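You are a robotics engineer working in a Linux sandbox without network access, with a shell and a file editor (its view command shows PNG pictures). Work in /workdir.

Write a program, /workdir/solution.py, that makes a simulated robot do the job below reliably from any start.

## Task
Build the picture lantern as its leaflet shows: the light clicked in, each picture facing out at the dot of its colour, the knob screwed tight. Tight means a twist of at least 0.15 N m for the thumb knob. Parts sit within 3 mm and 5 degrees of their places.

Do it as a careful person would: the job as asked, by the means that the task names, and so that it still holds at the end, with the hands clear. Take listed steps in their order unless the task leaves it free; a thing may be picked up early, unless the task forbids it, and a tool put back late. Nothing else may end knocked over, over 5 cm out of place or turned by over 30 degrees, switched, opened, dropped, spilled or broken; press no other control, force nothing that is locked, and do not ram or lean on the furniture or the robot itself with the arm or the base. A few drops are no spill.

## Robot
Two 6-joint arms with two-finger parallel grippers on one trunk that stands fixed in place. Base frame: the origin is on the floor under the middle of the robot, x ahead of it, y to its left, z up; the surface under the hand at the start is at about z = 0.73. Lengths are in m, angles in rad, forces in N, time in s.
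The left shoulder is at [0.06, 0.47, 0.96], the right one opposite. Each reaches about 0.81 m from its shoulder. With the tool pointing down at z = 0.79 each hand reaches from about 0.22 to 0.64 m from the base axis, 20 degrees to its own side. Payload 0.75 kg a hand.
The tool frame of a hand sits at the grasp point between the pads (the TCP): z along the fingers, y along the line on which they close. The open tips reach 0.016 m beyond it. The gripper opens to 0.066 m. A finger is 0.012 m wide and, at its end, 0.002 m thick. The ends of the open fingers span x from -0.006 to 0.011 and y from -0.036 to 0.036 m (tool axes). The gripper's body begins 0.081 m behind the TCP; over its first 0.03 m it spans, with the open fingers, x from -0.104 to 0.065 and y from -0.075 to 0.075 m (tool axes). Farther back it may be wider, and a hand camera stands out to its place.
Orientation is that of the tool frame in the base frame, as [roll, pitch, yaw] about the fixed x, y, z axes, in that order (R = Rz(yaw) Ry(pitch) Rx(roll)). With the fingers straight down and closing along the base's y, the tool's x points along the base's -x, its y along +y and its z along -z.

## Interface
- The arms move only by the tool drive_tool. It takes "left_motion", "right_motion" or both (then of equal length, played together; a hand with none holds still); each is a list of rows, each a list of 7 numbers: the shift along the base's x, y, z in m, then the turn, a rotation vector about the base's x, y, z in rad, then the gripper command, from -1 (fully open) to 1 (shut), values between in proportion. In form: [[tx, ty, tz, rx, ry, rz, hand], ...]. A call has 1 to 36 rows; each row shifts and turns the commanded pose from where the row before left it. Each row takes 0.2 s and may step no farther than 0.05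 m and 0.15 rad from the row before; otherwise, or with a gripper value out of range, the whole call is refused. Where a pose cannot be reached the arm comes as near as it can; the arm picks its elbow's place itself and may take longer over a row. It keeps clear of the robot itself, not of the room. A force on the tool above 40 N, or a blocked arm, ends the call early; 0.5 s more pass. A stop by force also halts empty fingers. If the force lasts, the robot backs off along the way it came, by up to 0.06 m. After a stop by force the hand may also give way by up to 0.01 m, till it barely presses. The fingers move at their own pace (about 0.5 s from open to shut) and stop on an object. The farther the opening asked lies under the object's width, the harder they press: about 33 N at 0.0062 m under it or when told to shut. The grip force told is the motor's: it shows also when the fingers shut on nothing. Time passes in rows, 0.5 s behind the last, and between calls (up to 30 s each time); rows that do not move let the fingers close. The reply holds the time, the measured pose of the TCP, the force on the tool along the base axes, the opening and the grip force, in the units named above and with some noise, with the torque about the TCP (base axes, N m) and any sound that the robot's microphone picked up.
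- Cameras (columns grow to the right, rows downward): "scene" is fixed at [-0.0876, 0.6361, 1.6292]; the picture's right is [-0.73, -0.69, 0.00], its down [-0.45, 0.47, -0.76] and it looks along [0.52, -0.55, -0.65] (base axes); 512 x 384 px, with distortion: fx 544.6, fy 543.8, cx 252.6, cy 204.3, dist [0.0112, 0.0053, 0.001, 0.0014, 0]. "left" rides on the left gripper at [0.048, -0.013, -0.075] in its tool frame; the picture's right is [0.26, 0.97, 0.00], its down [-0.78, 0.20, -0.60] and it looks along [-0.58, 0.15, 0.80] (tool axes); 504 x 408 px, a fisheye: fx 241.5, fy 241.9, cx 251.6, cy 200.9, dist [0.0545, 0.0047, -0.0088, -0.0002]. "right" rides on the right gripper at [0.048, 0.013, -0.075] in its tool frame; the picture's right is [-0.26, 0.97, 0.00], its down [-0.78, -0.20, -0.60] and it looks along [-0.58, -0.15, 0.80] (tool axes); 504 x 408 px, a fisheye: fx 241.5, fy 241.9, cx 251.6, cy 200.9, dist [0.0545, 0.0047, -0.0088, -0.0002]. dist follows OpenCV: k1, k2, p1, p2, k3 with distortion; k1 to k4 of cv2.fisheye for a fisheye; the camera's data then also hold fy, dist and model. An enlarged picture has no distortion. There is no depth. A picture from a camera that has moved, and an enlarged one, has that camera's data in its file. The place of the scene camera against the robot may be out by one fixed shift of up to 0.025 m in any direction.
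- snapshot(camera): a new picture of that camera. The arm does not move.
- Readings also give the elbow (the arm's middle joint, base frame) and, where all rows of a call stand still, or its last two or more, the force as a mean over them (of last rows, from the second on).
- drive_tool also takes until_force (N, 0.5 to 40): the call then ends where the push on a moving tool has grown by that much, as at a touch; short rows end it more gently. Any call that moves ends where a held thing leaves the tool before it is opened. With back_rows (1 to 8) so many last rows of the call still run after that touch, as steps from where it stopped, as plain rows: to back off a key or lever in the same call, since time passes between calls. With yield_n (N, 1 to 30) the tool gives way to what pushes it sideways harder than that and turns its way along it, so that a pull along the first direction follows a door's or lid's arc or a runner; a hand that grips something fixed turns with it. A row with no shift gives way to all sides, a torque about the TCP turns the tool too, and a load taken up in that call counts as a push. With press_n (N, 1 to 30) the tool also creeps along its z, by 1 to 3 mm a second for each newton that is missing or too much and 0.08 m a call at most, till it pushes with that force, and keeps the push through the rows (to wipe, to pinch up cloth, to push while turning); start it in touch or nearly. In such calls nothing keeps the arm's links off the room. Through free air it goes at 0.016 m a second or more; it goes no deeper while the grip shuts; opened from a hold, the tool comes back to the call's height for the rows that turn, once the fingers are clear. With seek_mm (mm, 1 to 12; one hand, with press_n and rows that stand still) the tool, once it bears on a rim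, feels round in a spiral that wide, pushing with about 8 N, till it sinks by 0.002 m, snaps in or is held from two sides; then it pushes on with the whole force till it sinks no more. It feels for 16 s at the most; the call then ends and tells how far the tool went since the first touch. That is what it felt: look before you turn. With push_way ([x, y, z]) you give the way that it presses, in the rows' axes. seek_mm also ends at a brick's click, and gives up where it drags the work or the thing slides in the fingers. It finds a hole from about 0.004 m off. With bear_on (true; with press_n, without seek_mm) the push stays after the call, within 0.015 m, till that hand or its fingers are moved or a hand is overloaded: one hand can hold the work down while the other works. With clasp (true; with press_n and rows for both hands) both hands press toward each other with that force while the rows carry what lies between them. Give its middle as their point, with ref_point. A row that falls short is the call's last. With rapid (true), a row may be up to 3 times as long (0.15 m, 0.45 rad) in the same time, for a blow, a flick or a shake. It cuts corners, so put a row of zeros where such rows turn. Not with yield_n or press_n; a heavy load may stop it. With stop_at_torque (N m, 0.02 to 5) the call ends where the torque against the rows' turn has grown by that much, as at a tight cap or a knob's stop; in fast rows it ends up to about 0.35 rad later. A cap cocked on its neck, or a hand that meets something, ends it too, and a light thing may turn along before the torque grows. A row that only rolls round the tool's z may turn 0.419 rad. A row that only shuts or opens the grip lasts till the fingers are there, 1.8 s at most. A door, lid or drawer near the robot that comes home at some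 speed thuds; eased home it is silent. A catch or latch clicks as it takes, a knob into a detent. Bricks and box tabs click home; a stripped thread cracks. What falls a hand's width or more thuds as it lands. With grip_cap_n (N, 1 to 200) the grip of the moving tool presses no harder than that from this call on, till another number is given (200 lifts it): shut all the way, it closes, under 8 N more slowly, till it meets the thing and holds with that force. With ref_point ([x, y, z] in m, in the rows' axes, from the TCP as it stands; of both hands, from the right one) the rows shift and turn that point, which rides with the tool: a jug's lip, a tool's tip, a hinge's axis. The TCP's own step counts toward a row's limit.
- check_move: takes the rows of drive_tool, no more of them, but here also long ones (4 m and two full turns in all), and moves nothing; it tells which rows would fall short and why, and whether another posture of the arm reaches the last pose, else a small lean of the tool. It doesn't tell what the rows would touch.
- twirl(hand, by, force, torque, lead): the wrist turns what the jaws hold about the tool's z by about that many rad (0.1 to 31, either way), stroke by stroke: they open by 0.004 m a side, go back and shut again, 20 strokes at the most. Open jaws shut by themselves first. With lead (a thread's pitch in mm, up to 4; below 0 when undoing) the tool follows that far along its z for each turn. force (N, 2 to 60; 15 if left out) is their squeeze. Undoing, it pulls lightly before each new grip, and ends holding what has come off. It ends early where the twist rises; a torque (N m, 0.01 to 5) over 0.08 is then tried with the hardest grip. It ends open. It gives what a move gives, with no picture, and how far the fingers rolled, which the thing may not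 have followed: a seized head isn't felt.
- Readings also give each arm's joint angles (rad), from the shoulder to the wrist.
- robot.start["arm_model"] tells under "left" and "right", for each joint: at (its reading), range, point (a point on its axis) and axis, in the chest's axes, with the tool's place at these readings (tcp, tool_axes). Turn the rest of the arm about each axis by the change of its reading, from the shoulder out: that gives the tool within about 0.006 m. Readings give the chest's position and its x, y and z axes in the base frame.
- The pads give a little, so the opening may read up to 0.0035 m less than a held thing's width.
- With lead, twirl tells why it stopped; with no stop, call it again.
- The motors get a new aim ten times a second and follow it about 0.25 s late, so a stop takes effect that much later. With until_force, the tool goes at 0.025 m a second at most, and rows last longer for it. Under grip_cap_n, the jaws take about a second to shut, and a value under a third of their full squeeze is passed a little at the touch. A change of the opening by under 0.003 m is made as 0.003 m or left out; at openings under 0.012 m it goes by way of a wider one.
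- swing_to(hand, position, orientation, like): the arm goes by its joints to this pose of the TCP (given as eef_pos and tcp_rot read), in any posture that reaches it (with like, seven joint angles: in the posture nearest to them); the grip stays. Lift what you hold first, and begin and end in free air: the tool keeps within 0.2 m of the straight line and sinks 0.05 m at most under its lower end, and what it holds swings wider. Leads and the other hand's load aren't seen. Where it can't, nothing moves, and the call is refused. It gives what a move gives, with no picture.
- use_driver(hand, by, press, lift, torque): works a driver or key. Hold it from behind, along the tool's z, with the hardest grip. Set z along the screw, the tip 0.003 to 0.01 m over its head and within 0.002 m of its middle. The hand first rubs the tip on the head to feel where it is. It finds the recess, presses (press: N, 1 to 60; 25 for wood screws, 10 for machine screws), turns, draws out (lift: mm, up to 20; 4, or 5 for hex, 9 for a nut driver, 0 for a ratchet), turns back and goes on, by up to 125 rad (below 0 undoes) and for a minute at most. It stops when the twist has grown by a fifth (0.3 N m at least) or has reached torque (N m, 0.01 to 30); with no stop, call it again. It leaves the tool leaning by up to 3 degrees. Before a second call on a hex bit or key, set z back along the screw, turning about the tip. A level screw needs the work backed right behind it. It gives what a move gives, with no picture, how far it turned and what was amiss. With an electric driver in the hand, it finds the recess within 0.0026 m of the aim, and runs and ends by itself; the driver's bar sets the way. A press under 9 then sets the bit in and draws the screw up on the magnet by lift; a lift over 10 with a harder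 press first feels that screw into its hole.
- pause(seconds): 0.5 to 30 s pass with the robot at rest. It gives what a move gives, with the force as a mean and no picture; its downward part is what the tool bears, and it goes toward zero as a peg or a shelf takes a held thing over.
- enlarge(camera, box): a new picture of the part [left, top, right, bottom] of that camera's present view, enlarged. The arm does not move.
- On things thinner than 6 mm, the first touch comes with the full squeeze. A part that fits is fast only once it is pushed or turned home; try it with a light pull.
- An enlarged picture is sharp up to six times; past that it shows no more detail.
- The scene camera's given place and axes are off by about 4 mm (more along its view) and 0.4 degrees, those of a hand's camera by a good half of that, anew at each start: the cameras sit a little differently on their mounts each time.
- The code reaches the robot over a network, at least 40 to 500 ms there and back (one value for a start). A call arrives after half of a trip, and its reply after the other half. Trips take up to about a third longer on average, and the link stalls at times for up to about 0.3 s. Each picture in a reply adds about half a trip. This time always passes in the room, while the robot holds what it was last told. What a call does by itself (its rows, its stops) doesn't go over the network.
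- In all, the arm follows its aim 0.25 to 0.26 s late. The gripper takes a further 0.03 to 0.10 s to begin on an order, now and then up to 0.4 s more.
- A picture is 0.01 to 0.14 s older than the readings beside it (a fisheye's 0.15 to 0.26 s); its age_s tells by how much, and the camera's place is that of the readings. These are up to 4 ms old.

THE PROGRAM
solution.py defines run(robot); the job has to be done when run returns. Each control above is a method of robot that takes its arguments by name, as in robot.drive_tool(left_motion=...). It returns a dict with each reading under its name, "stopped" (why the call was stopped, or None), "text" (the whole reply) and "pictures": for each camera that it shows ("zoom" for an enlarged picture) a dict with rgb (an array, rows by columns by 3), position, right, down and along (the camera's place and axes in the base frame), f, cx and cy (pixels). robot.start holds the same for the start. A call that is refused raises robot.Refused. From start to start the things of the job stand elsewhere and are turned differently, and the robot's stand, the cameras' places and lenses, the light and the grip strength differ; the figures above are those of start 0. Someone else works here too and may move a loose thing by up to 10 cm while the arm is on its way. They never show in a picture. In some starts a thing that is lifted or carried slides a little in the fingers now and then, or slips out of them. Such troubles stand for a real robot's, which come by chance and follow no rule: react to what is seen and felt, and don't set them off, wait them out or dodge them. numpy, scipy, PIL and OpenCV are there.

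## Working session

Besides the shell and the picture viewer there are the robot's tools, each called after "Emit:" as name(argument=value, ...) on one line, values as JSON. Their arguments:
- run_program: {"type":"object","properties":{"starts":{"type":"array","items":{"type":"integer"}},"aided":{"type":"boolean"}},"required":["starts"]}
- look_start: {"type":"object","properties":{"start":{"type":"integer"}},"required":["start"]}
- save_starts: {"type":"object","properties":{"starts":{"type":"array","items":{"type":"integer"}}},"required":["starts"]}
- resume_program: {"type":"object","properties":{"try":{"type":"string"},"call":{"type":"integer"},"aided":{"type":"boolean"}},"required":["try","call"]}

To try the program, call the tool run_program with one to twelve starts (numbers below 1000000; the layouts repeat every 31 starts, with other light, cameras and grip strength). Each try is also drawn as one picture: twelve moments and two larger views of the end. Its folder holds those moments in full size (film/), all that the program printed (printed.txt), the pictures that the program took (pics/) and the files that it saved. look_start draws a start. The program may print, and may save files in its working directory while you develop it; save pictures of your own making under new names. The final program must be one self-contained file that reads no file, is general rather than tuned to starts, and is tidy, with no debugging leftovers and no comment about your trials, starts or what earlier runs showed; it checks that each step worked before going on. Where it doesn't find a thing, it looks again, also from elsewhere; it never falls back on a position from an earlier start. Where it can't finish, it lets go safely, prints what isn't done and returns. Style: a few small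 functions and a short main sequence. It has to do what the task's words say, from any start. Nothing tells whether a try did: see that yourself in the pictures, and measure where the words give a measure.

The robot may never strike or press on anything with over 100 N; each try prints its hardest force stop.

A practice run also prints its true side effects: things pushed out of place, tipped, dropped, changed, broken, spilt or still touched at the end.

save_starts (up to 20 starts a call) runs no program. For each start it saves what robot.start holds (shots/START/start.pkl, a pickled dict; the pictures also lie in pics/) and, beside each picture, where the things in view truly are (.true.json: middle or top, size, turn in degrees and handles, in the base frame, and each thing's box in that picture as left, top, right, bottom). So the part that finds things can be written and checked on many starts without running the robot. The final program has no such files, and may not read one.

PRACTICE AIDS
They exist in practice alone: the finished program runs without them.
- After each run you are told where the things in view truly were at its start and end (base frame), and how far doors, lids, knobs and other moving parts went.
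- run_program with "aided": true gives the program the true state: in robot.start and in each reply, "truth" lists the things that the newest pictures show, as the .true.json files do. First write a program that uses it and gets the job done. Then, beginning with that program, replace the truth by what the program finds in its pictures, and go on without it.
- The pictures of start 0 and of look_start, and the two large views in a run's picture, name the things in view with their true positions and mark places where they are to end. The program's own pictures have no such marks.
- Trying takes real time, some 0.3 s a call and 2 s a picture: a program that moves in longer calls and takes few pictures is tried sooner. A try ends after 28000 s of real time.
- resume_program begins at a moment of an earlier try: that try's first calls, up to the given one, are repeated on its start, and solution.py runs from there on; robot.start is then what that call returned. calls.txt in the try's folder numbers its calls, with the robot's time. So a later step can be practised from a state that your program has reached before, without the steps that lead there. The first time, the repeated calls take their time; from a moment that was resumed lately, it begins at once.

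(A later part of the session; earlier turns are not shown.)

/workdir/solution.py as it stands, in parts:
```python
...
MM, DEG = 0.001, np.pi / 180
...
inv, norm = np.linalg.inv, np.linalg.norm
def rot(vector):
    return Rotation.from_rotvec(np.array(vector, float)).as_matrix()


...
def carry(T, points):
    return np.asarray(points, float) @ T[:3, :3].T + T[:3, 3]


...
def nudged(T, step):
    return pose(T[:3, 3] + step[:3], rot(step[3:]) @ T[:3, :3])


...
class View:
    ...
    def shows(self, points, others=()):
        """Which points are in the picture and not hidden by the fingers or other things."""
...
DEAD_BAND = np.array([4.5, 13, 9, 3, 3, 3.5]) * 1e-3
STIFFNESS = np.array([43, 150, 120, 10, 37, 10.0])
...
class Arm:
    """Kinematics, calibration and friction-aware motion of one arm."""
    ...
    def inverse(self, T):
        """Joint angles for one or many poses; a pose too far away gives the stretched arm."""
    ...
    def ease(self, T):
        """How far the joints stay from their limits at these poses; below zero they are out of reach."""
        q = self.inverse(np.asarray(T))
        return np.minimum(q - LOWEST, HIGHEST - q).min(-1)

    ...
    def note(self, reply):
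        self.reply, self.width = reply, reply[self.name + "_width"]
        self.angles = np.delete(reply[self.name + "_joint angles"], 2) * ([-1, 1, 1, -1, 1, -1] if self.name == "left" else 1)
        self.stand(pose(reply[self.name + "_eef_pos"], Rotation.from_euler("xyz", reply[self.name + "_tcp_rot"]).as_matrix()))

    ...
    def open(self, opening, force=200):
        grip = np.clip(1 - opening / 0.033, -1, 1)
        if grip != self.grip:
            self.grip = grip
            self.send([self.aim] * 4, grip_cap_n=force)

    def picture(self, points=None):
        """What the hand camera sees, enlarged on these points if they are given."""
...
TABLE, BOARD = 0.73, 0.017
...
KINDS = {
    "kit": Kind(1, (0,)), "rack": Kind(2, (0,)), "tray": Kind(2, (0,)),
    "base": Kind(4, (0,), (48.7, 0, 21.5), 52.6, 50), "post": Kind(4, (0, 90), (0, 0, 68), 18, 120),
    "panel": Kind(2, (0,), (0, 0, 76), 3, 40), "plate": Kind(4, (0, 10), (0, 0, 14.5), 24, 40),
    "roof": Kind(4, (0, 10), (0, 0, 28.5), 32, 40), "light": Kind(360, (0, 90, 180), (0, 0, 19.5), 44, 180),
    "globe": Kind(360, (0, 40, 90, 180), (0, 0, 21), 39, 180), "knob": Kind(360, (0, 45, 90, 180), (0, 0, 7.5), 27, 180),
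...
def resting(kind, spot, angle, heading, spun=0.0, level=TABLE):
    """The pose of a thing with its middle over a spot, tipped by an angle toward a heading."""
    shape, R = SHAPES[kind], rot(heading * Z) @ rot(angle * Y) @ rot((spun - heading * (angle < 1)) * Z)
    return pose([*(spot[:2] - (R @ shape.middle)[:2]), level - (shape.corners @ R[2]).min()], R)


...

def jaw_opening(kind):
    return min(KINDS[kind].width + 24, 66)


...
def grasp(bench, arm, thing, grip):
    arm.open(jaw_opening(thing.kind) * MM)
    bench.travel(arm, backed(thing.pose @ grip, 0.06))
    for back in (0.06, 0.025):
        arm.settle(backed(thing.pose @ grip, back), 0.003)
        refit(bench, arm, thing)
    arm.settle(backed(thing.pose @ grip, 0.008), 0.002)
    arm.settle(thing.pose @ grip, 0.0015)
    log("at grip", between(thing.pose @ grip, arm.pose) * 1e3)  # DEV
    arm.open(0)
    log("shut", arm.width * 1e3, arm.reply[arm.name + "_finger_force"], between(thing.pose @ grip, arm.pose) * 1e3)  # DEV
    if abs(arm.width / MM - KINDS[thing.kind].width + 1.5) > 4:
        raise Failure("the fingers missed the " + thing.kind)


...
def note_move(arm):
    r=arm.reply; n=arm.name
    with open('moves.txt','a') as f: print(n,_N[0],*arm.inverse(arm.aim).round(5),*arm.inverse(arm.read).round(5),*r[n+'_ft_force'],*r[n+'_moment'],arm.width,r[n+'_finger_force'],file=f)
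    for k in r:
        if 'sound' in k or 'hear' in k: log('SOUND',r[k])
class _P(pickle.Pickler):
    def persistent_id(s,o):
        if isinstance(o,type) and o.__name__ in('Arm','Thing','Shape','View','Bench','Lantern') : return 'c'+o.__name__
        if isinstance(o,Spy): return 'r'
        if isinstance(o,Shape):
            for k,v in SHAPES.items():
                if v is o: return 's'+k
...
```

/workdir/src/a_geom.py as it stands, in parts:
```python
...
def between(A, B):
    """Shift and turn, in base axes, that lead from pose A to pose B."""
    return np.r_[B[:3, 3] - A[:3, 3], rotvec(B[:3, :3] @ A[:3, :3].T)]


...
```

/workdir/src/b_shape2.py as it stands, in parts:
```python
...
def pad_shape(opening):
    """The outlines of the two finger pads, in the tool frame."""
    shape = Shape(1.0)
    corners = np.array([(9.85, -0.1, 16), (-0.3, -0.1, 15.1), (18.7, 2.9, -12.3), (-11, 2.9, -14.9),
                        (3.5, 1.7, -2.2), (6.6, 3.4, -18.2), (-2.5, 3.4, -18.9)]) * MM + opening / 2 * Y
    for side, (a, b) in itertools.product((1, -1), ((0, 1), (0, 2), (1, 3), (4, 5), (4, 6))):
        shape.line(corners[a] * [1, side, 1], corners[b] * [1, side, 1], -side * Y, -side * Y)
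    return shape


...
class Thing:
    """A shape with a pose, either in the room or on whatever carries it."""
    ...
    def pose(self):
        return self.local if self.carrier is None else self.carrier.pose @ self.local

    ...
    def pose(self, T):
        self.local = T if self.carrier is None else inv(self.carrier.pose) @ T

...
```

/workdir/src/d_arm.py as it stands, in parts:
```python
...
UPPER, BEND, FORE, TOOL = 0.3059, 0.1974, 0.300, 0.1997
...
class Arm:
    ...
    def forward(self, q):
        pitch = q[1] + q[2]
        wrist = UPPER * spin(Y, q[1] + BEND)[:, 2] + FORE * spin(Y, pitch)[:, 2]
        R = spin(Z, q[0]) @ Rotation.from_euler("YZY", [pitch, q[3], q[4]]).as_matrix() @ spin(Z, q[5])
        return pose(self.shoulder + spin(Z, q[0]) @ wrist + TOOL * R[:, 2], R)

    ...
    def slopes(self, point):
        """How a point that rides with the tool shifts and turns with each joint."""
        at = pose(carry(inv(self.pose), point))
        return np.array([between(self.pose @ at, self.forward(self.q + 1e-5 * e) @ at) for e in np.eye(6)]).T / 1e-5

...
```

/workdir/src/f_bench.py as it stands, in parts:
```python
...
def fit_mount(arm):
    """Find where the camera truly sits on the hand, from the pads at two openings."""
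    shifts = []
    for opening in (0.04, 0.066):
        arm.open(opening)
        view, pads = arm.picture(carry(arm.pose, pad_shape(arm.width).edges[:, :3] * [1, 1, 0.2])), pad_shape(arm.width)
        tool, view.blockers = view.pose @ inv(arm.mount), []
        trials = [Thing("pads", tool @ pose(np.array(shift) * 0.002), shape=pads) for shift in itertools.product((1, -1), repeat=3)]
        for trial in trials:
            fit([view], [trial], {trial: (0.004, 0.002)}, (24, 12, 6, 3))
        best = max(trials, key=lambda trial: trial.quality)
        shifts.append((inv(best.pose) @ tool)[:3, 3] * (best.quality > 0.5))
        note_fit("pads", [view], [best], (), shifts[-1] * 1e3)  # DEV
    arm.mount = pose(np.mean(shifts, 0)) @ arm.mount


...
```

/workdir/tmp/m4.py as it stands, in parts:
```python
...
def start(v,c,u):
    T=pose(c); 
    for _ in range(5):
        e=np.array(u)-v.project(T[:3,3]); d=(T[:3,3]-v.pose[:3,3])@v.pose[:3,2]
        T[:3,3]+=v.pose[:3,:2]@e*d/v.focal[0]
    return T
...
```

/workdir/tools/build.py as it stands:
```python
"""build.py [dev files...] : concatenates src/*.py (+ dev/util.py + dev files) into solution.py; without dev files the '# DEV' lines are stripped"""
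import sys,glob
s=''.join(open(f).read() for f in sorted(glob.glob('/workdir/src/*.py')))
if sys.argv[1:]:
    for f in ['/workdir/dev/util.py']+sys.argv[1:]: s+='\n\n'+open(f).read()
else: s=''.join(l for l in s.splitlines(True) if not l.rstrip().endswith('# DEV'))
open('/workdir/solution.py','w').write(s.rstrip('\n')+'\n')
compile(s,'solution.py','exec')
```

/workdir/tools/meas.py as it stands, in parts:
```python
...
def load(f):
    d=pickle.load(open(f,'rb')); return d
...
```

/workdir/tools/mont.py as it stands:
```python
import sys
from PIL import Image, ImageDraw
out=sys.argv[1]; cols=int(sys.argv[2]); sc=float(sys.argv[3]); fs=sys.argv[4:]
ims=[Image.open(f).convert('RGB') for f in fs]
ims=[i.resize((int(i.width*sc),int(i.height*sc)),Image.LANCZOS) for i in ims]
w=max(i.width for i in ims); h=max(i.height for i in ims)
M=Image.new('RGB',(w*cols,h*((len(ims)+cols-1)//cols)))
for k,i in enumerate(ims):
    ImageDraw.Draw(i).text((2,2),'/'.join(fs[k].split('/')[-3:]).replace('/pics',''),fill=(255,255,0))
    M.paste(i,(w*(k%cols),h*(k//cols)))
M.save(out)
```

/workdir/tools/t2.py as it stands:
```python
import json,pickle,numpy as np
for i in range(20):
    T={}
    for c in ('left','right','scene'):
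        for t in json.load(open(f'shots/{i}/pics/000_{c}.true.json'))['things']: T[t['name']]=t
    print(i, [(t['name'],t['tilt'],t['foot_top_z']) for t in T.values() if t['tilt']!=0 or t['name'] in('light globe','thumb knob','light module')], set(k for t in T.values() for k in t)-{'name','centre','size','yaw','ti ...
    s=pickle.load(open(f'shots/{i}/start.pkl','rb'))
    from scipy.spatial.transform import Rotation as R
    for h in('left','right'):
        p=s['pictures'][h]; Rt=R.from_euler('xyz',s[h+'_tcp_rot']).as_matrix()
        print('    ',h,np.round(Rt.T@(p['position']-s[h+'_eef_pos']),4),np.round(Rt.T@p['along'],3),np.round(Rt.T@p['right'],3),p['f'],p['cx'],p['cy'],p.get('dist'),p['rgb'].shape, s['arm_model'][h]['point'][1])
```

Emit:
run_program(starts=[0,8])

```text
start 0: the program ran to its end; ended at 10 s after 4 calls; force stops 0; side effects: none; picture: runs/011_start0/film.png
truly, at the start (base frame, m): lantern base middle [0.574, -0.013, 0.743], turned 24.0 degrees; corner post middle [0.54, 0.325, 0.79], turned -90.0 degrees; corner post middle [0.54, 0.265, 0.79], turned -90.0 degrees; corner post middle [0.54, 0.205, 0.79], turned -90.0 degrees; corner post middle [0.54, 0.145, 0.79], turned -90.0 degrees; blue picture panel middle [0.683, 0.295, 0.779], turned -90.0 degrees; orange picture panel middle [0.61, 0.295, 0.779], turned -90.0 degrees; green picture panel middle [0.61, 0.175, 0.779], turned -90.0 degrees; purple picture panel middle [0.683, 0.175, 0.779], turned -90.0 degrees; light globe middle [0.467, -0.161, 0.751], turned 161.0 degrees; ceiling plate middle [0.65, -0.22, 0.772], turned -90.0 degrees; lantern roof middle [0.683, -0.416, 0.764], turned 143.0 degrees; light module middle [0.54, -0.385, 0.752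], turned 180.0 degrees; thumb knob middle [0.48, -0.259, 0.739], turned -82.0 degrees
truly, at the end (base frame, m): lantern base middle [0.574, -0.013, 0.743], turned 24.0 degrees; corner post middle [0.54, 0.325, 0.79], turned -90.0 degrees; corner post middle [0.54, 0.265, 0.79], turned -90.0 degrees; corner post middle [0.54, 0.205, 0.79], turned -90.0 degrees; corner post middle [0.54, 0.145, 0.79], turned -90.0 degrees; blue picture panel middle [0.683, 0.295, 0.779], turned -90.0 degrees; orange picture panel middle [0.61, 0.295, 0.779], turned -90.0 degrees; green picture panel middle [0.61, 0.175, 0.779], turned -90.0 degrees; purple picture panel middle [0.683, 0.175, 0.779], turned -90.0 degrees; light globe middle [0.467, -0.161, 0.751], turned 161.0 degrees; ceiling plate middle [0.65, -0.22, 0.772], turned -90.0 degrees; lantern roof middle [0.683, -0.416, 0.764], turned 143.0 degrees; light module middle [0.54, -0.385, 0.752], turned 180.0 degrees; thumb knob middle [0.48, -0.259, 0.739], turned -82.0 degrees; lantern wall board middle [0.61, 0.235, 0.738], turned -90.0 degrees
FAILED in cal ValueError('zero-size array to reduction operation minimum which has no identity')

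start 8: the program ran to its end; ended at 4 s after 3 calls; force stops 0; side effects: none; picture: runs/011_start8/film.png
truly, at the start (base frame, m): lantern base middle [0.534, 0.051, 0.743], turned -19.0 degrees; corner post middle [0.49, 0.375, 0.79], turned -90.0 degrees; corner post middle [0.49, 0.315, 0.79], turned -90.0 degrees; corner post middle [0.49, 0.255, 0.79], turned -90.0 degrees; corner post middle [0.49, 0.195, 0.79], turned -90.0 degrees; blue picture panel middle [0.633, 0.345, 0.779], turned -90.0 degrees; orange picture panel middle [0.56, 0.345, 0.779], turned -90.0 degrees; green picture panel middle [0.56, 0.225, 0.779], turned -90.0 degrees; purple picture panel middle [0.633, 0.225, 0.779], turned -90.0 degrees; light globe middle [0.415, -0.083, 0.751], turned 59.0 degrees; ceiling plate middle [0.561, -0.196, 0.772], turned 87.0 degrees; lantern roof middle [0.662, -0.401, 0.762], turned -30.0 degrees; light module middle [0.49, -0.335, 0.752], turned 180.0 degrees; thumb knob middle [0.434, -0.174, 0.746], turned 79.0 degrees; lantern wall board middle [0.56, 0.285, 0.738], turned -90.0 degrees; lantern roof board middle [0.56, -0.245, 0.738], turned -90.0 degrees
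truly, at the end (base frame, m): lantern base middle [0.534, 0.051, 0.743], turned -19.0 degrees; corner post middle [0.49, 0.375, 0.79], turned -90.0 degrees; corner post middle [0.49, 0.315, 0.79], turned -90.0 degrees; corner post middle [0.49, 0.255, 0.79], turned -90.0 degrees; corner post middle [0.49, 0.195, 0.79], turned -90.0 degrees; blue picture panel middle [0.633, 0.345, 0.779], turned -90.0 degrees; orange picture panel middle [0.56, 0.345, 0.779], turned -90.0 degrees; green picture panel middle [0.56, 0.225, 0.779], turned -90.0 degrees; purple picture panel middle [0.633, 0.225, 0.779], turned -90.0 degrees; light globe middle [0.415, -0.083, 0.751], turned 59.0 degrees; ceiling plate middle [0.561, -0.196, 0.772], turned 87.0 degrees; lantern roof middle [0.662, -0.401, 0.762], turned -30.0 degrees; light module middle [0.49, -0.335, 0.752], turned 180.0 degrees; thumb knob middle [0.434, -0.174, 0.746], turned 79.0 degrees; lantern wall board middle [0.56, 0.285, 0.738], turned -90.0 degrees; lantern roof board middle [0.56, -0.245, 0.738], turned -90.0 degrees
FAILED in cal ValueError('zero-size array to reduction operation minimum which has no identity')
```

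```bash
cd /workdir && python3 - <<'E'
s=open('src/b_shape2.py').read()
s=s.replace('''    corners = np.array([(9.85, -0.1, 16), (-0.3, -0.1, 15.1), (18.7, 2.9, -12.3), (-11, 2.9, -14.9),
                        (3.5, 1.7, -2.2), (6.6, 3.4, -18.2), (-2.5, 3.4, -18.9)]) * MM + opening / 2 * Y
''','''    corners = np.array([(9.85, -0.1, 16), (-0.3, -0.1, 15.1), (18.7, 2.9, -12.3), (-11, 2.9, -14.9),
                        (3.5, 1.7, -2.2), (6.6, 3.4, -18.2), (-2.5, 3.4, -18.9)]) * MM + opening / 2 * Y
    shape.corners = np.r_[corners, corners * [1, -1, 1]]
''')
open('src/b_shape2.py','w').write(s)
s=open('src/f_bench.py').read()
s=s.replace('''        view, pads = arm.picture(carry(arm.pose, pad_shape(arm.width).edges[:, :3] * [1, 1, 0.2])), pad_shape(arm.width)
''','''        pads = pad_shape(arm.width)
        view = arm.picture(carry(arm.pose, pads.corners * [1, 1, 0.6]))
''')
open('src/f_bench.py','w').write(s)
E
cat > tools/mock.py <<'E'
"""mock.py start... : runs solution.py on a kinematic stand-in (no physics, no vision) to catch errors and unreachable plans"""
import sys,pickle,json,glob,os,time,numpy as np
NAMES={'lantern base':'base','light globe':'globe','ceiling plate':'plate','lantern roof':'roof','light module':'light','thumb knob':'knob'}
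def go(start):
    S={'__name__':'sol'}; exec(compile(open('/workdir/solution.py').read(),'solution.py','exec'),S); globals().update({k:v for k,v in S.items() if not k.startswith('__')})
    os.makedirs(f'/workdir/tmp/mock{start}',exist_ok=True); os.chdir(f'/workdir/tmp/mock{start}')
    st=pickle.load(open(f'/workdir/shots/{start}/start.pkl','rb')); tr={}
    for f in glob.glob(f'/workdir/shots/{start}/pics/*.true.json'):
        for t in json.load(open(f))['things']: tr[t['name']]=t
    truth={}
    for n,k in NAMES.items():
        t=tr[n]; a=t['tilt']*DEG; T=resting(k,np.array(t['centre']),a,start*1.3,(t['yaw']*DEG if a<1 else 0),t['foot_top_z'][0]); truth[k]=T
    c=np.array(tr['orange picture panel']['centre']); y=(tr['orange picture panel']['yaw']+90)*DEG
    truth['kit']=pose([c[0]+0.06*np.sin(y),c[1]-0.06*np.cos(y),TABLE],rot(y*Z)); truth['rack']=truth['kit']; truth['tray']=pose([0.56,truth['kit'][1,3]-0.53,TABLE])
    class R:
        Refused=ValueError; start=st; calls=0; pics=0; t=0
        def __init__(s): s.a={n:Arm(s,n) for n in('left','right')}; s.T={n:a.read for n,a in s.a.items()}; s.w={n:.066 for n in s.a}; s.expect=0
        def reply(s):
            d={'stopped':None,'text':'','t':s.t}; s.calls+=1
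            for n,a in s.a.items():
                q=a.inverse(s.T[n]); assert a.ease(s.T[n])>-0.12,('limit',n,q)
                d.update({n+'_eef_pos':s.T[n][:3,3],n+'_tcp_rot':Rotation.from_matrix(s.T[n][:3,:3]).as_euler('xyz'),n+'_width':s.w[n],n+'_finger_force':30,n+'_ft_force':[0]*3,n+'_moment':[0]*3,
                  n+'_joint angles':np.insert(q*([-1,1,1,-1,1,-1] if n=='left' else 1),2,0)})
            return d
        def drive_tool(s,**k):
            for n in s.a:
                for r in k.get(n+'_motion',[]):
                    assert np.isfinite(r).all(); s.T[n]=nudged(s.T[n],np.array(r[:6])); s.w[n]=0.033*(1-r[6]) if r[6]<1 else s.expect; s.t+=.2
            s.t+=.7; return s.reply()
        def twirl(s,**k): d=s.reply(); d['text']='tight'; return d
        def pause(s,**k): return s.reply()
        def snapshot(s,camera,**k):
            s.pics+=1; p=dict(st['pictures'][camera]); C=s.T[camera]@s.a[camera].mount; p.update(position=C[:3,3],right=C[:3,0],down=C[:3,1],along=C[:3,2]); return {'pictures':{camera:p,'zoom':p}}
        enlarge=snapshot
    rb=R()
    def fit_(views,things,*a,**k):
        for t in things: t.quality=1
    def locate_(views,thing,guesses,*a,**k):
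        t=Thing(thing.kind,guesses[0],shape=thing.shape); t.quality=1; return [t]
    def spot_(self,arm,view,kind):
        t=Thing(kind,truth[kind]); t.quality=1; return t if view.shows(t.corners).all() and norm(t.middle-view.pose[:3,3])<.5 else None
    jo=S['jaw_opening']
    def jo_(kind): rb.expect=KINDS[kind].width*MM; return jo(kind)
    S.update(fit=fit_,locate=locate_,quality=lambda *a,**k:1,jaw_opening=jo_,DEAD_BAND=0*DEAD_BAND,STIFFNESS=STIFFNESS*30,calibrate=lambda *a:True,note_picture=lambda arm,v:setattr(v,'n',0),note_fit=lambda *a:None,save=lambda *a:None,MOCK=True)
    S['Bench'].spot=spot_
    t0=time.time(); print('start',start,end=': '); S['run'](rb); print('   calls',rb.calls,'pics',rb.pics,'t',round(rb.t),'cpu',round(time.time()-t0))
for a in sys.argv[1:]: go(int(a))
E
python3 tools/build.py dev/t2.py; python3 tools/mock.py 0 8; grep -v "^.*END" tmp/mock0/log.txt | tail -20
```

```text
start 0: FAILED in cal Failure("can't find the kit")
   calls 40 pics 22 t 94 cpu 0
start 8: FAILED in cal Failure("can't find the kit")
   calls 40 pics 22 t 91 cpu 0
62 94s Traceback (most recent call last):
  File "solution.py", line 1068, in steps
    try: f(bench)
         ~^^^^^^^
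  File "solution.py", line 1080, in s_cal
    base,kit=bench.find(['base','kit'])
             ~~~~~~~~~~^^^^^^^^^^^^^^^^
  File "solution.py", line 823, in find
    raise Failure("can't find the " + ", ".join(kind for kind in kinds if kind not in found))
sol.Failure: can't find the kit
```

```bash
cd /workdir && sed -i 's/view.shows(t.corners).all() and/view.shows(t.corners).mean()>.6 and/' tools/mock.py; python3 tools/mock.py 0 8;  grep -v "^.*END" tmp/mock0/log.txt | tail -20
```

```text
start 0: done
   calls 62 pics 26 t 132 cpu 0
start 8: done
   calls 46 pics 19 t 90 cpu 0
13 17s True
45 66s plan base right 2.146 30.0 30.0
52 74s at grip [-0.03  0.04  0.   -4.47 -3.8  -0.6 ]
53 76s shut 52.6 30 [-0.03  0.04  0.   -4.47 -3.8  -0.6 ]
62 89s put [-0.1  -0.12 -3.21 -0.29  0.45 -0.3 ]
73 108s plan post left 0.037 0.0 0.0
81 121s at grip [-0.  0.  0.  0. -0.  0.]
82 122s shut 18.0 30 [-0.  0.  0.  0. -0.  0.]
83 127s dragged [ 0.  0.  0.  0. -0.  0.]
```

Emit:
run_program(starts=[0,8])

```text
start 0: the program ran to its end; ended at 302 s after 142 calls; force stops 0; side effects: lantern base is still touched; picture: runs/012_start0/film.png
truly, at the start (base frame, m): lantern base middle [0.574, -0.013, 0.743], turned 24.0 degrees; corner post middle [0.54, 0.325, 0.79], turned -90.0 degrees; corner post middle [0.54, 0.265, 0.79], turned -90.0 degrees; corner post middle [0.54, 0.205, 0.79], turned -90.0 degrees; corner post middle [0.54, 0.145, 0.79], turned -90.0 degrees; blue picture panel middle [0.683, 0.295, 0.779], turned -90.0 degrees; orange picture panel middle [0.61, 0.295, 0.779], turned -90.0 degrees; green picture panel middle [0.61, 0.175, 0.779], turned -90.0 degrees; purple picture panel middle [0.683, 0.175, 0.779], turned -90.0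 degrees; light globe middle [0.467, -0.161, 0.751], turned 161.0 degrees; ceiling plate middle [0.65, -0.22, 0.772], turned -90.0 degrees; lantern roof middle [0.683, -0.416, 0.764], turned 143.0 degrees; light module middle [0.54, -0.385, 0.752], turned 180.0 degrees; thumb knob middle [0.48, -0.259, 0.739], turned -82.0 degrees
truly, at the end (base frame, m): lantern base middle [0.562, -0.026, 0.746], turned 24.0 degrees; corner post middle [0.54, 0.325, 0.79], turned -90.0 degrees; corner post middle [0.54, 0.265, 0.79], turned -90.0 degrees; corner post middle [0.54, 0.205, 0.79], turned -90.0 degrees; corner post middle [0.54, 0.145, 0.79], turned -90.0 degrees; blue picture panel middle [0.683, 0.295, 0.779], turned -90.0 degrees; orange picture panel middle [0.61, 0.295, 0.779], turned -90.0 degrees; green picture panel middle [0.61, 0.175, 0.779], turned -90.0 degrees; purple picture panel middle [0.683, 0.175, 0.779], turned -90.0 degrees; light globe middle [0.467, -0.161, 0.751], turned 161.0 degrees; ceiling plate middle [0.65, -0.22, 0.772], turned -90.0 degrees; lantern roof middle [0.683, -0.416, 0.764], turned 143.0 degrees; light module middle [0.54, -0.385, 0.752], turned 180.0 degrees; thumb knob middle [0.48, -0.259, 0.739], turned -82.0 degrees; lantern roof board middle [0.61, -0.295, 0.738], turned -90.0 degrees; lantern leaflet middle [0.875, -0.057, 0.863], turned -89.0 degrees
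FAILED in base Failure("the base isn't where it was")

start 8: the program ran to its end; ended at 216 s after 130 calls; force stops 0; side effects: none; picture: runs/012_start8/film.png
truly, at the start (base frame, m): lantern base middle [0.534, 0.051, 0.743], turned -19.0 degrees; corner post middle [0.49, 0.375, 0.79], turned -90.0 degrees; corner post middle [0.49, 0.315, 0.79], turned -90.0 degrees; corner post middle [0.49, 0.255, 0.79], turned -90.0 degrees; corner post middle [0.49, 0.195, 0.79], turned -90.0 degrees; blue picture panel middle [0.633, 0.345, 0.779], turned -90.0 degrees; orange picture panel middle [0.56, 0.345, 0.779], turned -90.0 degrees; green picture panel middle [0.56, 0.225, 0.779], turned -90.0 degrees; purple picture panel middle [0.633, 0.225, 0.779], turned -90.0 degrees; light globe middle [0.415, -0.083, 0.751], turned 59.0 degrees; ceiling plate middle [0.561, -0.196, 0.772], turned 87.0 degrees; lantern roof middle [0.662, -0.401, 0.762], turned -30.0 degrees; light module middle [0.49, -0.335, 0.752], turned 180.0 degrees; thumb knob middle [0.434, -0.174, 0.746], turned 79.0 degrees; lantern wall board middle [0.56, 0.285, 0.738], turned -90.0 degrees; lantern roof board middle [0.56, -0.245, 0.738], turned -90.0 degrees
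truly, at the end (base frame, m): lantern base middle [0.304, 0.023, 0.743], turned -89.0 degrees; corner post middle [0.447, 0.451, 0.79], turned -98.0 degrees; corner post middle [0.438, 0.391, 0.79], turned -91.0 degrees; corner post middle [0.43, 0.332, 0.79], turned -98.0 degrees; corner post middle [0.421, 0.272, 0.79], turned -98.0 degrees; blue picture panel middle [0.583, 0.4, 0.779], turned -98.0 degrees; orange picture panel middle [0.512, 0.411, 0.779], turned -98.0 degrees; green picture panel middle [0.491, 0.293, 0.779], turned -98.0 degrees; purple picture panel middle [0.563, 0.282, 0.779], turned -98.0 degrees; light globe middle [0.403, -0.093, 0.751], turned 66.0 degrees; ceiling plate middle [0.561, -0.196, 0.772], turned 87.0 degrees; lantern roof middle [0.662, -0.401, 0.762], turned -30.0 degrees; light module middle [0.49, -0.335, 0.752], turned 180.0 degrees; thumb knob middle [0.434, -0.174, 0.746], turned 79.0 degrees; lantern wall board middle [0.503, 0.352, 0.738], turned -98.0 degrees; lantern roof board middle [0.56, -0.245, 0.738], turned -90.0 degrees
done
```

```bash
cd /workdir && for s in 0 8; do grep -v "END\|^ \|spot.* q0.[0-5]" runs/012_start$s/log.txt | cut -c1-200; done; python3 tools/mont.py tmp/a.png 4 0.7 $(ls runs/012_start0/o/*refit*.png | tail -3) $(ls runs/012_start8/o/*refit*.png | tail -5)
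```

```text
4 9s pads [4] pads q0.88 at [333.2 233.1 952.8] tilt 174.3 yaw -179.9; [-4.48  1.17  2.69]
6 12s pads [6] pads q0.89 at [332.9 233.2 952.1] tilt 174.2 yaw -179.8; [-4.47  1.27  3.71]
9 17s pads [9] pads q0.84 at [ 340.3 -237.6  949.4] tilt 174.2 yaw 179.8; [ 2.29  1.18 -2.58]
11 20s pads [11] pads q0.89 at [ 340.  -237.9  949.3] tilt 174.2 yaw 179.9; [ 2.15  1.11 -2.55]
14 23s spot [14] base q0.88 at [576.1 -13.3 732.1] tilt 0.5 yaw 24.9; 0.625 0.634 True
21 32s spot [21] kit q0.66 at [601.7 227.5 734.6] tilt 1.3 yaw -2.5; 0.986 0.327 True
31 58s spot [31] kit q0.73 at [601.7 235.  730.9] tilt 3.0 yaw 0.4; 0.939 0.117 True
79 189s calibration 14 [  7.01  -6.25   7.7    4.73  -1.24   5.71  -1.85  -3.72  -0.73  -0.08   0.81  -2.52   1.39  20.84 -29.94 -57.68   2.02  -6.55  -2.66  -0.64  -0.03   4.63  -0.22   0.06  -0.83  
79 189s True
79 189s CHECKPOINT cal 79
85 204s inspect [82, 85] kit q0.86 at [610.1 240.9 729.2] tilt 0.2 yaw 0.6;
89 214s spot [89] roof q0.94 at [ 686.4 -410.7  747.9] tilt 0.2 yaw 53.9; 0.9 0.946 True
90 214s spot [90] plate q0.97 at [ 651.4 -215.3  749.2] tilt 0.1 yaw 0.5; 0.065 0.919 True
94 214s spot [94] light q0.97 at [ 543.3 -381.   737.6] tilt 0.4 yaw 0.8; 1.0 0.492 True
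95 214s spot [95] globe q0.96 at [ 468.6 -157.5  730.3] tilt 1.1 yaw 0.5; 1.0 0.649 True
96 214s spot [96] knob q0.94 at [ 479.8 -251.7  729.9] tilt 46.8 yaw 10.2; 1.0 0.792 True
97 214s spot [97] tray q0.96 at [ 612.1 -290.6  729.8] tilt 0.7 yaw 0.2; 0.75 0.845 True
101 229s spot [101] plate q0.65 at [ 643.  -215.2  751.2] tilt 4.3 yaw 0.2; 0.978 0.788 True
113 250s spot [113] plate q0.88 at [ 648.1 -216.8  753.3] tilt 5.2 yaw 4.1; 0.065 0.955 True
117 257s spot [117] plate q0.68 at [ 633.4 -213.4  761.2] tilt 1.9 yaw 2.9; 0.978 0.816 True
130 280s spot [130] plate q0.92 at [ 651.9 -216.1  749.1] tilt 0.2 yaw 0.5; 0.978 0.818 True
130 280s CHECKPOINT find 130
130 280s plan base right 2.244 30.044 30.0
133 287s refit [133] base q0.98 at [575.6  -9.3 730. ] tilt 0.2 yaw 24.9; [-0.51 -0.73  0.27  2.7  -0.44  0.33]
136 291s refit [136] base q0.96 at [575.6  -9.2 730. ] tilt 0.3 yaw 25.0; [-0.01  0.1  -0.01  1.52 -0.31  1.17]
138 295s at grip [ 0.04  0.12  1.13  1.49 -4.22  2.76]
139 297s shut 52.6 32.8 [ 1.96  0.3   2.65  7.51 -2.76 -7.71]
142 301s refit [142] base q0.27 at [584.6 -64.1 738.4] tilt 5.1 yaw 23.8; [ 2.26  2.98  4.95 -4.23 -4.02 -4.69]
142 301s Traceback (most recent call last):
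<run_path>.Failure: the base isn't where it was

3 4s pads [3] pads q0.84 at [341.5 233.3 948.6] tilt 174.8 yaw 179.9; [ 2.79  3.1  -3.37]
5 6s pads [5] pads q0.90 at [341.  233.  948.6] tilt 174.7 yaw 179.9; [ 2.73  3.19 -3.39]
9 12s pads [9] pads q0.80 at [ 339.8 -239.5  957. ] tilt 174.4 yaw -179.9; [-0.84  3.86  5.03]
11 13s pads [11] pads q0.88 at [ 339.3 -239.6  956.3] tilt 174.3 yaw -179.8; [-1.02  3.9   4.25]
14 16s spot [14] base q0.96 at [530.7  54.  724.7] tilt 1.1 yaw 71.7; 0.875 0.844 True
15 16s spot [15] kit q0.83 at [554.5 288.7 725.9] tilt 1.7 yaw 0.2; 0.98 0.101 True
61 121s calibration 14 [-12.83   0.41  -4.26   2.75 -19.9    0.35  -5.64   7.64  -2.68  -0.58   8.48   2.53   1.33 -54.38  20.75  -7.21   1.11   4.66  -1.41   0.82   4.4  -10.05  -0.23   0.25  -0.61 -
61 121s True
61 121s CHECKPOINT cal 61
67 132s inspect [64, 67] kit q0.86 at [564.1 278.  728.5] tilt 0.1 yaw -0.7;
71 142s spot [71] roof q0.90 at [ 656.5 -407.2  746.9] tilt 10.3 yaw 57.9; 1.0 0.993 True
72 142s spot [72] plate q0.89 at [ 558.5 -205.4  747.6] tilt 0.4 yaw -3.2; 1.0 0.766 True
76 142s spot [76] globe q0.76 at [ 595.6 -265.   745.4] tilt 84.5 yaw 97.1; 1.0 0.834 True
77 142s spot [77] knob q0.62 at [452.2 -23.2 740. ] tilt 45.5 yaw 0.9; 1.0 0.507 True
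78 142s spot [78] knob q0.68 at [568.7 -49.6 737. ] tilt 45.0 yaw -4.7; 1.0 0.163 True
79 142s spot [79] knob q0.60 at [513.5 -41.9 737.9] tilt 46.0 yaw 1.5; 1.0 0.544 True
80 142s spot [80] tray q0.94 at [ 556.7 -254.8  729.2] tilt 0.5 yaw -0.7; 0.75 0.864 True
86 150s spot [86] light q0.93 at [ 485.9 -344.   738.8] tilt 1.2 yaw -0.3; 0.992 0.409 True
87 150s spot [87] knob q0.93 at [ 437.2 -183.3  733.1] tilt 0.0 yaw -0.2; 1.0 0.714 True
87 150s CHECKPOINT find 87
87 150s plan base left 1.163 20.028 20.0
90 156s refit [90] base q0.98 at [534.3  45.2 728.6] tilt 0.3 yaw 70.7; [-1.05  1.25 -1.15 -6.14  1.34 -1.57]
92 157s refit [92] base q0.95 at [534.7  45.4 729.2] tilt 0.3 yaw 70.7; [ 0.42  0.27  0.59  0.76 -0.74 -0.37]
94 160s at grip [ 0.57 -0.4   0.16  3.5  -6.53 -1.23]
95 162s shut 52.5 30.1 [ 1.28 -1.02  0.26  1.01 -7.73  3.1 ]
98 165s refit [98] base q0.92 at [521.2  53.8 739.5] tilt 1.6 yaw 70.4; [ -0.41   0.03   0.22 -18.81 -44.13  -6.45]
101 169s refit [101] base q0.91 at [306.8  23.6 766.7] tilt 0.3 yaw 0.2; [-0.06  0.09 -0.07 -0.43  0.68 -1.04]
105 174s put [-0.19 -2.69 -1.31 -7.9  -2.93  2.77]
115 192s inspect [112, 115] base q0.97 at [305.7  19.5 727.7] tilt 0.8 yaw 0.4;
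115 192s CHECKPOINT base 115
115 192s plan post left 0.035 0.141 0.141
119 201s refit [119] post q0.90 at [492.7 309.5 736.5] tilt 0.2 yaw -0.7; [-1.82  0.59  2.82 -5.43 -0.57  0.77]
121 203s refit [121] post q0.90 at [492.4 309.5 736.6] tilt 0.2 yaw -0.8; [-0.28  0.01  0.12  0.13  1.03 -1.72]
123 205s at grip [ 0.37  0.72  0.03 -2.74  1.7   4.76]
124 207s shut 17.0 30.2 [-0.12  1.13 -1.96 -3.76 -0.28  4.73]
125 210s dragged [ -1.56  -2.66   4.52 -17.84 -13.38  -7.65]
130 215s CHECKPOINT drag 130
```

View /workdir/tmp/a.png

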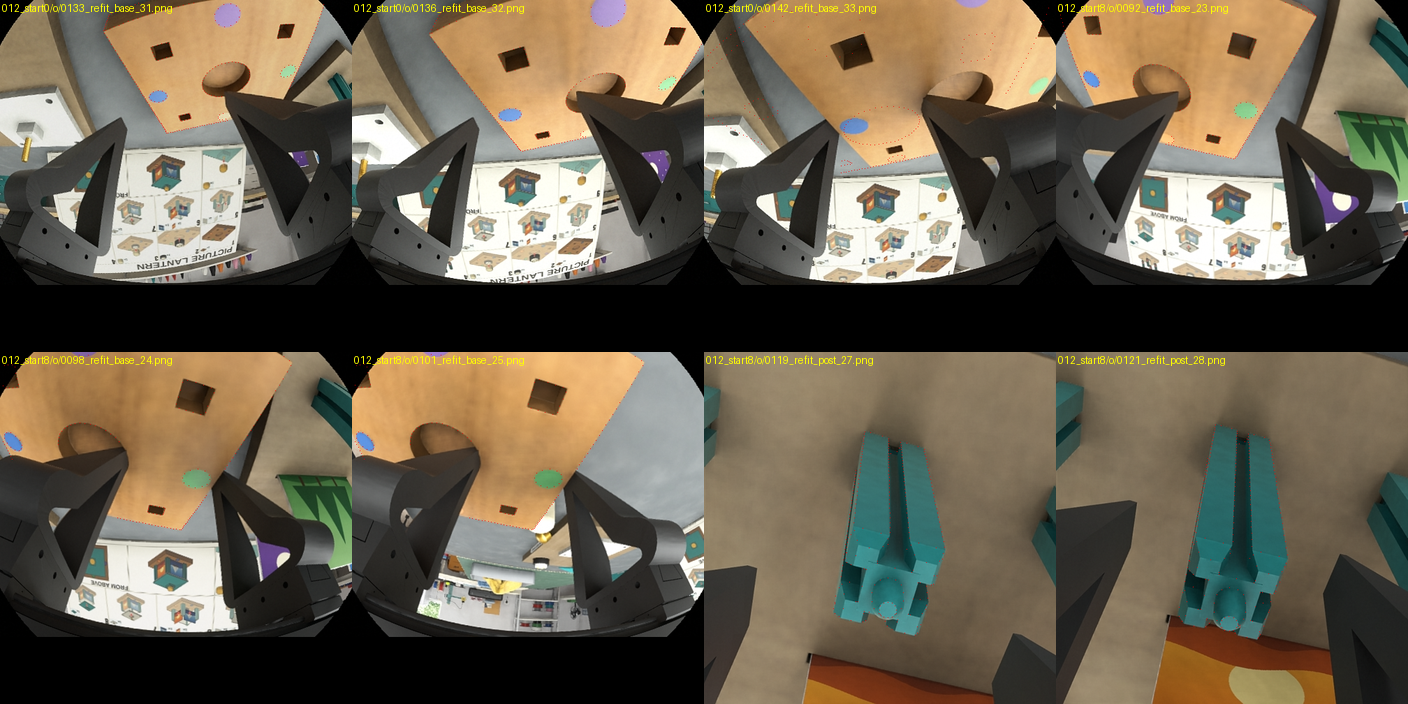

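```bash
cd /workdir && cat > tmp/k.py <<'E'
exec(open('/workdir/tools/meas.py').read())
st=load('shots/0/start.pkl')
class R: start=st
for run in ('012_start0','012_start8'):
  for name in ('left','right'):
    a=Arm(R,name); D=np.array([[float(x) for x in l.split()[1:]] for l in open(f'runs/{run}/moves.txt') if l.startswith(name)])
    E=[];Tq=[];G=[]
    for d in D:
        a.q=d[7:13]; a.pose=a.forward(a.q); J=a.slopes(a.pose[:3,3]); E.append(d[1:7]-d[7:13]); Tq.append(J.T@d[13:19])
        q=a.q; G.append([1,np.sin(q[1]+BEND),np.sin(q[1]+q[2]),J[2,3],J[2,4],J[2,1],J[2,2]])
    E=np.array(E);Tq=np.array(Tq);G=np.array(G); k=np.abs(E).max(1)<.2
    out=[]
    for j in range(6):
        A=np.c_[Tq[k,j],G[k][:,[[0],[0,1,2,5],[0,2,6],[0,3],[0,4],[0]][j]]]; c=np.linalg.lstsq(A,E[k,j],rcond=None)[0]
        out.append('K%.1f g%s r%.1f'%(-1/c[0],(c[1:]*1e3).round().astype(int),np.std(A@c-E[k,j])*1e3))
    print(run[4:],name,len(D),' | '.join(out))
E
python3 tmp/k.py; awk '$2>=94 && $2<=107 {print $2,$15,$16,$17,$18,$19,$20}' runs/012_start8/moves.txt | tr '\n' ';'; python3 tools/mont.py tmp/a.png 4 0.6 runs/012_start0/o/0096*.png runs/012_start8/o/0087*.png runs/012_start8/o/0076*.png runs/012_start0/o/0090*.png
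```

```text
start0 left 36 K-878.6 g[2] r5.8 | K-142.0 g[ 68  50 -19 179] r9.8 | K396.3 g[-37  50  18] r14.1 | K-113.3 g[-15 251] r26.6 | K690.8 g[-11  77] r16.4 | K-12.0 g[2] r27.2
start0 right 44 K-203.8 g[1] r6.1 | K139.2 g[-42 -17  23 -59] r11.4 | K214.6 g[ 55   8 215] r21.7 | K-26.9 g[ -7 106] r19.0 | K239.7 g[  -4 -191] r20.4 | K28.4 g[10] r21.2
start8 left 59 K193.2 g[-4] r9.0 | K159.7 g[ 41 -17 -62 -39] r12.9 | K176.3 g[-64  58 -39] r15.7 | K-572.8 g[10 13] r23.7 | K-939.3 g[-2 -9] r16.9 | K67.6 g[-11] r24.8
start8 right 22 K3888.0 g[3] r8.0 | K89.4 g[ -21  -95  -24 -167] r11.1 | K-100.5 g[182 -29 407] r24.7 | K-14.6 g[-10 138] r34.6 | K73.1 g[-22 -91] r23.0 | K-3.4 g[10] r40.1
94 -6.2 6.4 1.9 -0.01 0.01 -0.05;95 -4.4 3.3 2.2 0.09 -0.01 0.12;96 5.0 -5.0 -10.8 0.23 -0.15 0.03;97 3.4 -2.9 -9.9 0.32 -0.1 0.0;99 6.0 -7.1 -8.7 0.16 -0.26 0.04;100 4.5 -7.0 -9.4 0.05 -0.19 0.06;102 1.0 -0.8 -3.8 0.06 -0.22 0.03;103 -1.4 2.4 -3.3 -0.01 -0.36 -0.07;104 -5.9 6.9 -2.1 0.14 -0.14 -0.06;105 3.3 -2.4 2.0 0.11 0.71 -0.16;106 1.3 -0.7 0.5 0.07 0.05 0.06;107 3.2 -4.9 -4.6 -0.05 -0.05 0.01;
```

View /workdir/tmp/a.png

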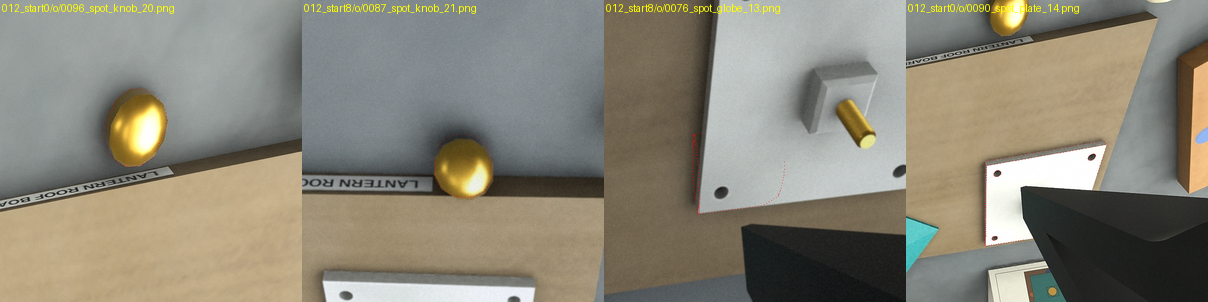

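```bash
cd /workdir && cat > tmp/k2.py <<'E'
exec(open('/workdir/tools/meas.py').read())
st=load('shots/0/start.pkl')
class R: start=st
a=Arm(R,'left'); D=np.array([[float(x) for x in l.split()[1:]] for l in open(f'runs/012_start8/moves.txt') if l.startswith('left')])
p=D[0,7:13]
for d in D[:26]:
    a.q=d[7:13]; a.pose=a.forward(a.q); J=a.slopes(a.pose[:3,3])
    print(int(d[0]),(d[7:13]-p).round(1),((d[1:7]-d[7:13])*1e3).round().astype(int),(J.T@d[13:19]).round(1),(between(a.pose,a.forward(d[1:7]))*1e3).round().astype(int)); p=d[7:13]
E
python3 tmp/k2.py
```

```text
1 [0. 0. 0. 0. 0. 0.] [-3 -5  6 -9 -3  1] [ 0.3  0.1 -1.6  0.2 -1.1  0. ] [-2 -1  0 -8  3  0]
2 [-0. -0.  0.  0. -0. -0.] [-2 -1  1 -9  0  1] [ 0.2 -0.1 -1.7  0.1 -1.1  0. ] [-2 -2  0 -7  5  0]
4 [-0.  0. -0. -0.  0. -0.] [-1 -2  2 -8 -2  2] [-0.5  0.2  0.6 -0.2  0.3 -0. ] [-1 -1  0 -7  3  0]
12 [ 0.2  0.1 -0.1  0.2 -0.3  0.3] [ 1  5 -7  2 -6  2] [ 0.   0.1  1.5 -0.1  1.  -0.1] [ 3 -1  0 -1 -8 -2]
16 [-0.5  0.3 -0.5  0.2  0.2 -2. ] [  3 -23  30 -15 -46  -2] [ 0.7  0.4  2.1 -0.   1.6  0.1] [ -1  -2   3 -40  -8  -8]
17 [-0.1  0.  -0.   0.  -0.  -0.2] [  4 -25  37 -12 -54  -4] [0.6 0.3 1.2 0.  1.  0. ] [  0  -2   3 -41  -9  -9]
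19 [-0.  -0.5  1.2  1.1 -0.7  1.7] [-22   3   5  22  28 -33] [-0.3  0.6 -0.8  0.1 -0.4 -0.1] [ -3  -1   0   2 -17   5]
20 [-0.  -0.   0.1  0.2 -0.   0.2] [-27  12   8  37  44 -55] [-0.2  0.5 -0.7  0.1 -0.3 -0. ] [ -3  -1  -1   0 -26   9]
22 [ 0.4  0.  -0.3 -2.   0.1 -0.1] [ 14  11 -14 -41   6  40] [-0.4  0.5  1.7  0.2  0.9  0.1] [  4  -2   1 -18   7  -2]
23 [ 0.1 -0.  -0.  -0.3 -0.   0. ] [ 16 -12  -3 -52   6  63] [-0.   1.1  0.9  0.1  0.2  0. ] [  3   1   9 -25 -18 -12]
25 [-0.3  0.3 -0.2  0.9  0.1  1.1] [-17   6  -7  59  -3 -50] [ 0.3  0.1  1.8 -0.2  1.1 -0.1] [  1  -5   2   8 -30  -5]
26 [-0.1  0.1 -0.1  0.3  0.   0.2] [-17   5   0  70  -2 -69] [ 0.2 -0.1  1.3 -0.2  0.8 -0.1] [  0  -5   2  -1 -33   1]
28 [-0.1  0.3 -1.  -0.1  1.  -0.1] [-11  -5   5  19  -2 -25] [ 0.8  0.6  2.2 -0.1  2.2  0.1] [ -2  -2   3  -4 -23  11]
29 [-0.   0.1 -0.2 -0.1  0.2  0. ] [-12 -22  37  18 -22 -19] [ 0.8  1.3  2.4 -0.1  2.3  0.1] [ -3  -1   3  -1 -22   0]
31 [ 0.8 -0.1  0.5 -1.  -0.3  1.1] [ -4 -42  32  11 -32  15] [ 0.7  0.2 -1.6 -0.2 -1.6 -0.1] [  0   0  11   4 -48  -2]
32 [ 0.1 -0.   0.  -0.2 -0.   0.2] [ -5 -48  43   6 -41  22] [ 1.5  0.  -1.9 -0.1 -1.8 -0. ] [ -1  -1  11   8 -51   4]
34 [-1.  -0.7  0.9  1.8 -0.6  1. ] [-149  -43  216  420 -162   27] [-0.2  0.1 -1.4  0.2 -0.6 -0.1] [ -61  -28  -23  227 -197 -534]
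35 [-0.1 -0.   0.2  0.4 -0.1  0.1] [  0  -1  20  32 -27 -37] [ 0.1 -1.2 -1.4  0.4  0.2  0. ] [ -4   0  -5 -10  12 -20]
36 [ 0.   0.2  0.   0.3  0.  -0.3] [ 10   8  20  70 -18 -72] [-0.4 -0.5 -0.7  0.2  0.   0.1] [ -1   1  -6 -14   9 -15]
56 [ 0.7 -0.4 -0.2 -1.3  0.5 -2.2] [ 136  -81  -25 -244  107 -475] [ 0.   0.4  0.6 -0.   0.   0.1] [ -29    8   14 -286  -34  694]
57 [ 0.1 -0.1 -0.  -0.2  0.1 -0.5] [ -1   0  -1   6  -3 -19] [-0.5  0.7  0.8 -0.4 -0.1  0.1] [ 1  0  0  2 -9 15]
58 [ 0.1 -0.  -0.  -0.2  0.1 -0.2] [ 5  0 -2 -1  0 -7] [-0.3  0.7  0.8 -0.1 -0.2  0.1] [ 1  1  1 -1 -2 13]
62 [-0.3  0.5 -0.6  0.2  0.1 -0.6] [-5 -1  2 -4 -5 -7] [0.4 0.6 2.  0.  1.1 0.1] [-1 -3  0 -6 -2  1]
63 [-0.1  0.1 -0.1  0.1  0.  -0.1] [  1  -1  -1 -12  -5  -4] [ 0.5  0.5  2.1 -0.   1.4  0.1] [  0  -2   0 -15   1   3]
65 [ 0.6 -0.   0.  -0.5 -0.   1.8] [ -4 -29  25  18 -15   4] [ 0.4 -0.  -1.5 -0.  -1.2 -0.1] [ -5   2   4  16 -21  -4]
66 [ 0.1 -0.   0.  -0.   0.   0.3] [ -6 -33  30  22 -25  -1] [ 0.   0.1 -1.6 -0.2 -1.2 -0. ] [ -4   2   4  21 -27   1]
```

```bash
cd /workdir && cat > tmp/k3.py <<'E'
exec(open('/workdir/tools/meas.py').read())
st=load('shots/0/start.pkl')
class R: start=st
for run in ('012_start0','012_start8'):
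  for name in ('left','right'):
    a=Arm(R,name); D=np.array([[float(x) for x in l.split()[1:]] for l in open(f'runs/{run}/moves.txt') if l.startswith(name)])
    D=D[(np.abs(D[:,1:7]-D[:,7:13]).max(1)<.12)&(D[:,19]>0.06)]
    Tq=[];A=[];LV_=[]
    for d in D:
        a.q=d[7:13]; a.pose=a.forward(a.q); J=a.slopes(a.pose[:3,3]); Tq.append(J.T@d[13:19]); A.append(a.forward(d[1:7])); l=J[2,1:5].copy(); l[2:]=np.tanh(l[2:]/.06); LV_.append(np.r_[0,l,0])
    Tq=np.array(Tq);A=np.array(A);LV_=np.array(LV_)
    def res(x):
        C=A.copy(); C[:,:3,3]+=x[6:9]; C[:,:3,:3]=C[:,:3,:3]@rot(x[9:12])
        E=a.inverse(C)-(D[:,7:13]+x[:6]+LV_*np.r_[0,x[12:16],0])
        return np.r_[(E+Tq*x[16:22]).ravel(),x[:16]*0.02]
    s=least_squares(res,np.zeros(22),loss='soft_l1',f_scale=.003); x=s.x
    print(run[4:],name,len(D),'off',(x[:6]*1e3).round(),'c',(x[6:12]*1e3).round(),'sag',(x[12:16]*1e3).round(),'K',(1/x[16:]).round(),'res',(s.fun[:-16].reshape(-1,6).std(0)*1e3).round(1),'tq',Tq.std(0))
E
python3 tmp/k3.py
```

```text
start0 left 34 off [ -1. -15.  12.  -1.   0.  -0.] c [  1.   1.   7. -14. -14.   0.] sag [ 8. 63.  7. -1.] K [2481. -105.  319. -382. 3279.   12.] res [4.1 8.9 4.4 2.9 2.9 3.4] tq [0.5  0.39 1.57 0.14 1.15 0.04]
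start0 right 39 off [  1. -10.  14.   2.   1.   1.] c [ -1.   1.   7. -17. -14.  -1.] sag [17. 65.  6.  2.] K [-7245.   -71.   211.   265. -2929.    15.] res [5.9 8.5 5.9 4.5 6.  6. ] tq [0.43 0.44 1.79 0.19 1.15 0.04]
start8 left 36 off [  2. -21. -17.  -1.   1.   1.] c [  3.  -1.   9.   9. -24.  -1.] sag [-16. -12.   5.  -1.] K [ 285. 1477.  237. 3362.  504.   14.] res [3.9 9.1 4.7 5.4 4.5 5.9] tq [0.44 0.63 1.53 0.15 1.12 0.06]
start8 right 20 off [  2. -53.  -4.   1.  -2.   1.] c [  1.   2.  10. -22. -15.  -1.] sag [-78.  29.   4.  -4.] K [ 774.  254.  155. 1417. -554.    9.] res [3.7 6.7 5.2 4.1 3.5 3.9] tq [0.71 0.37 1.59 0.18 1.24 0.05]
```

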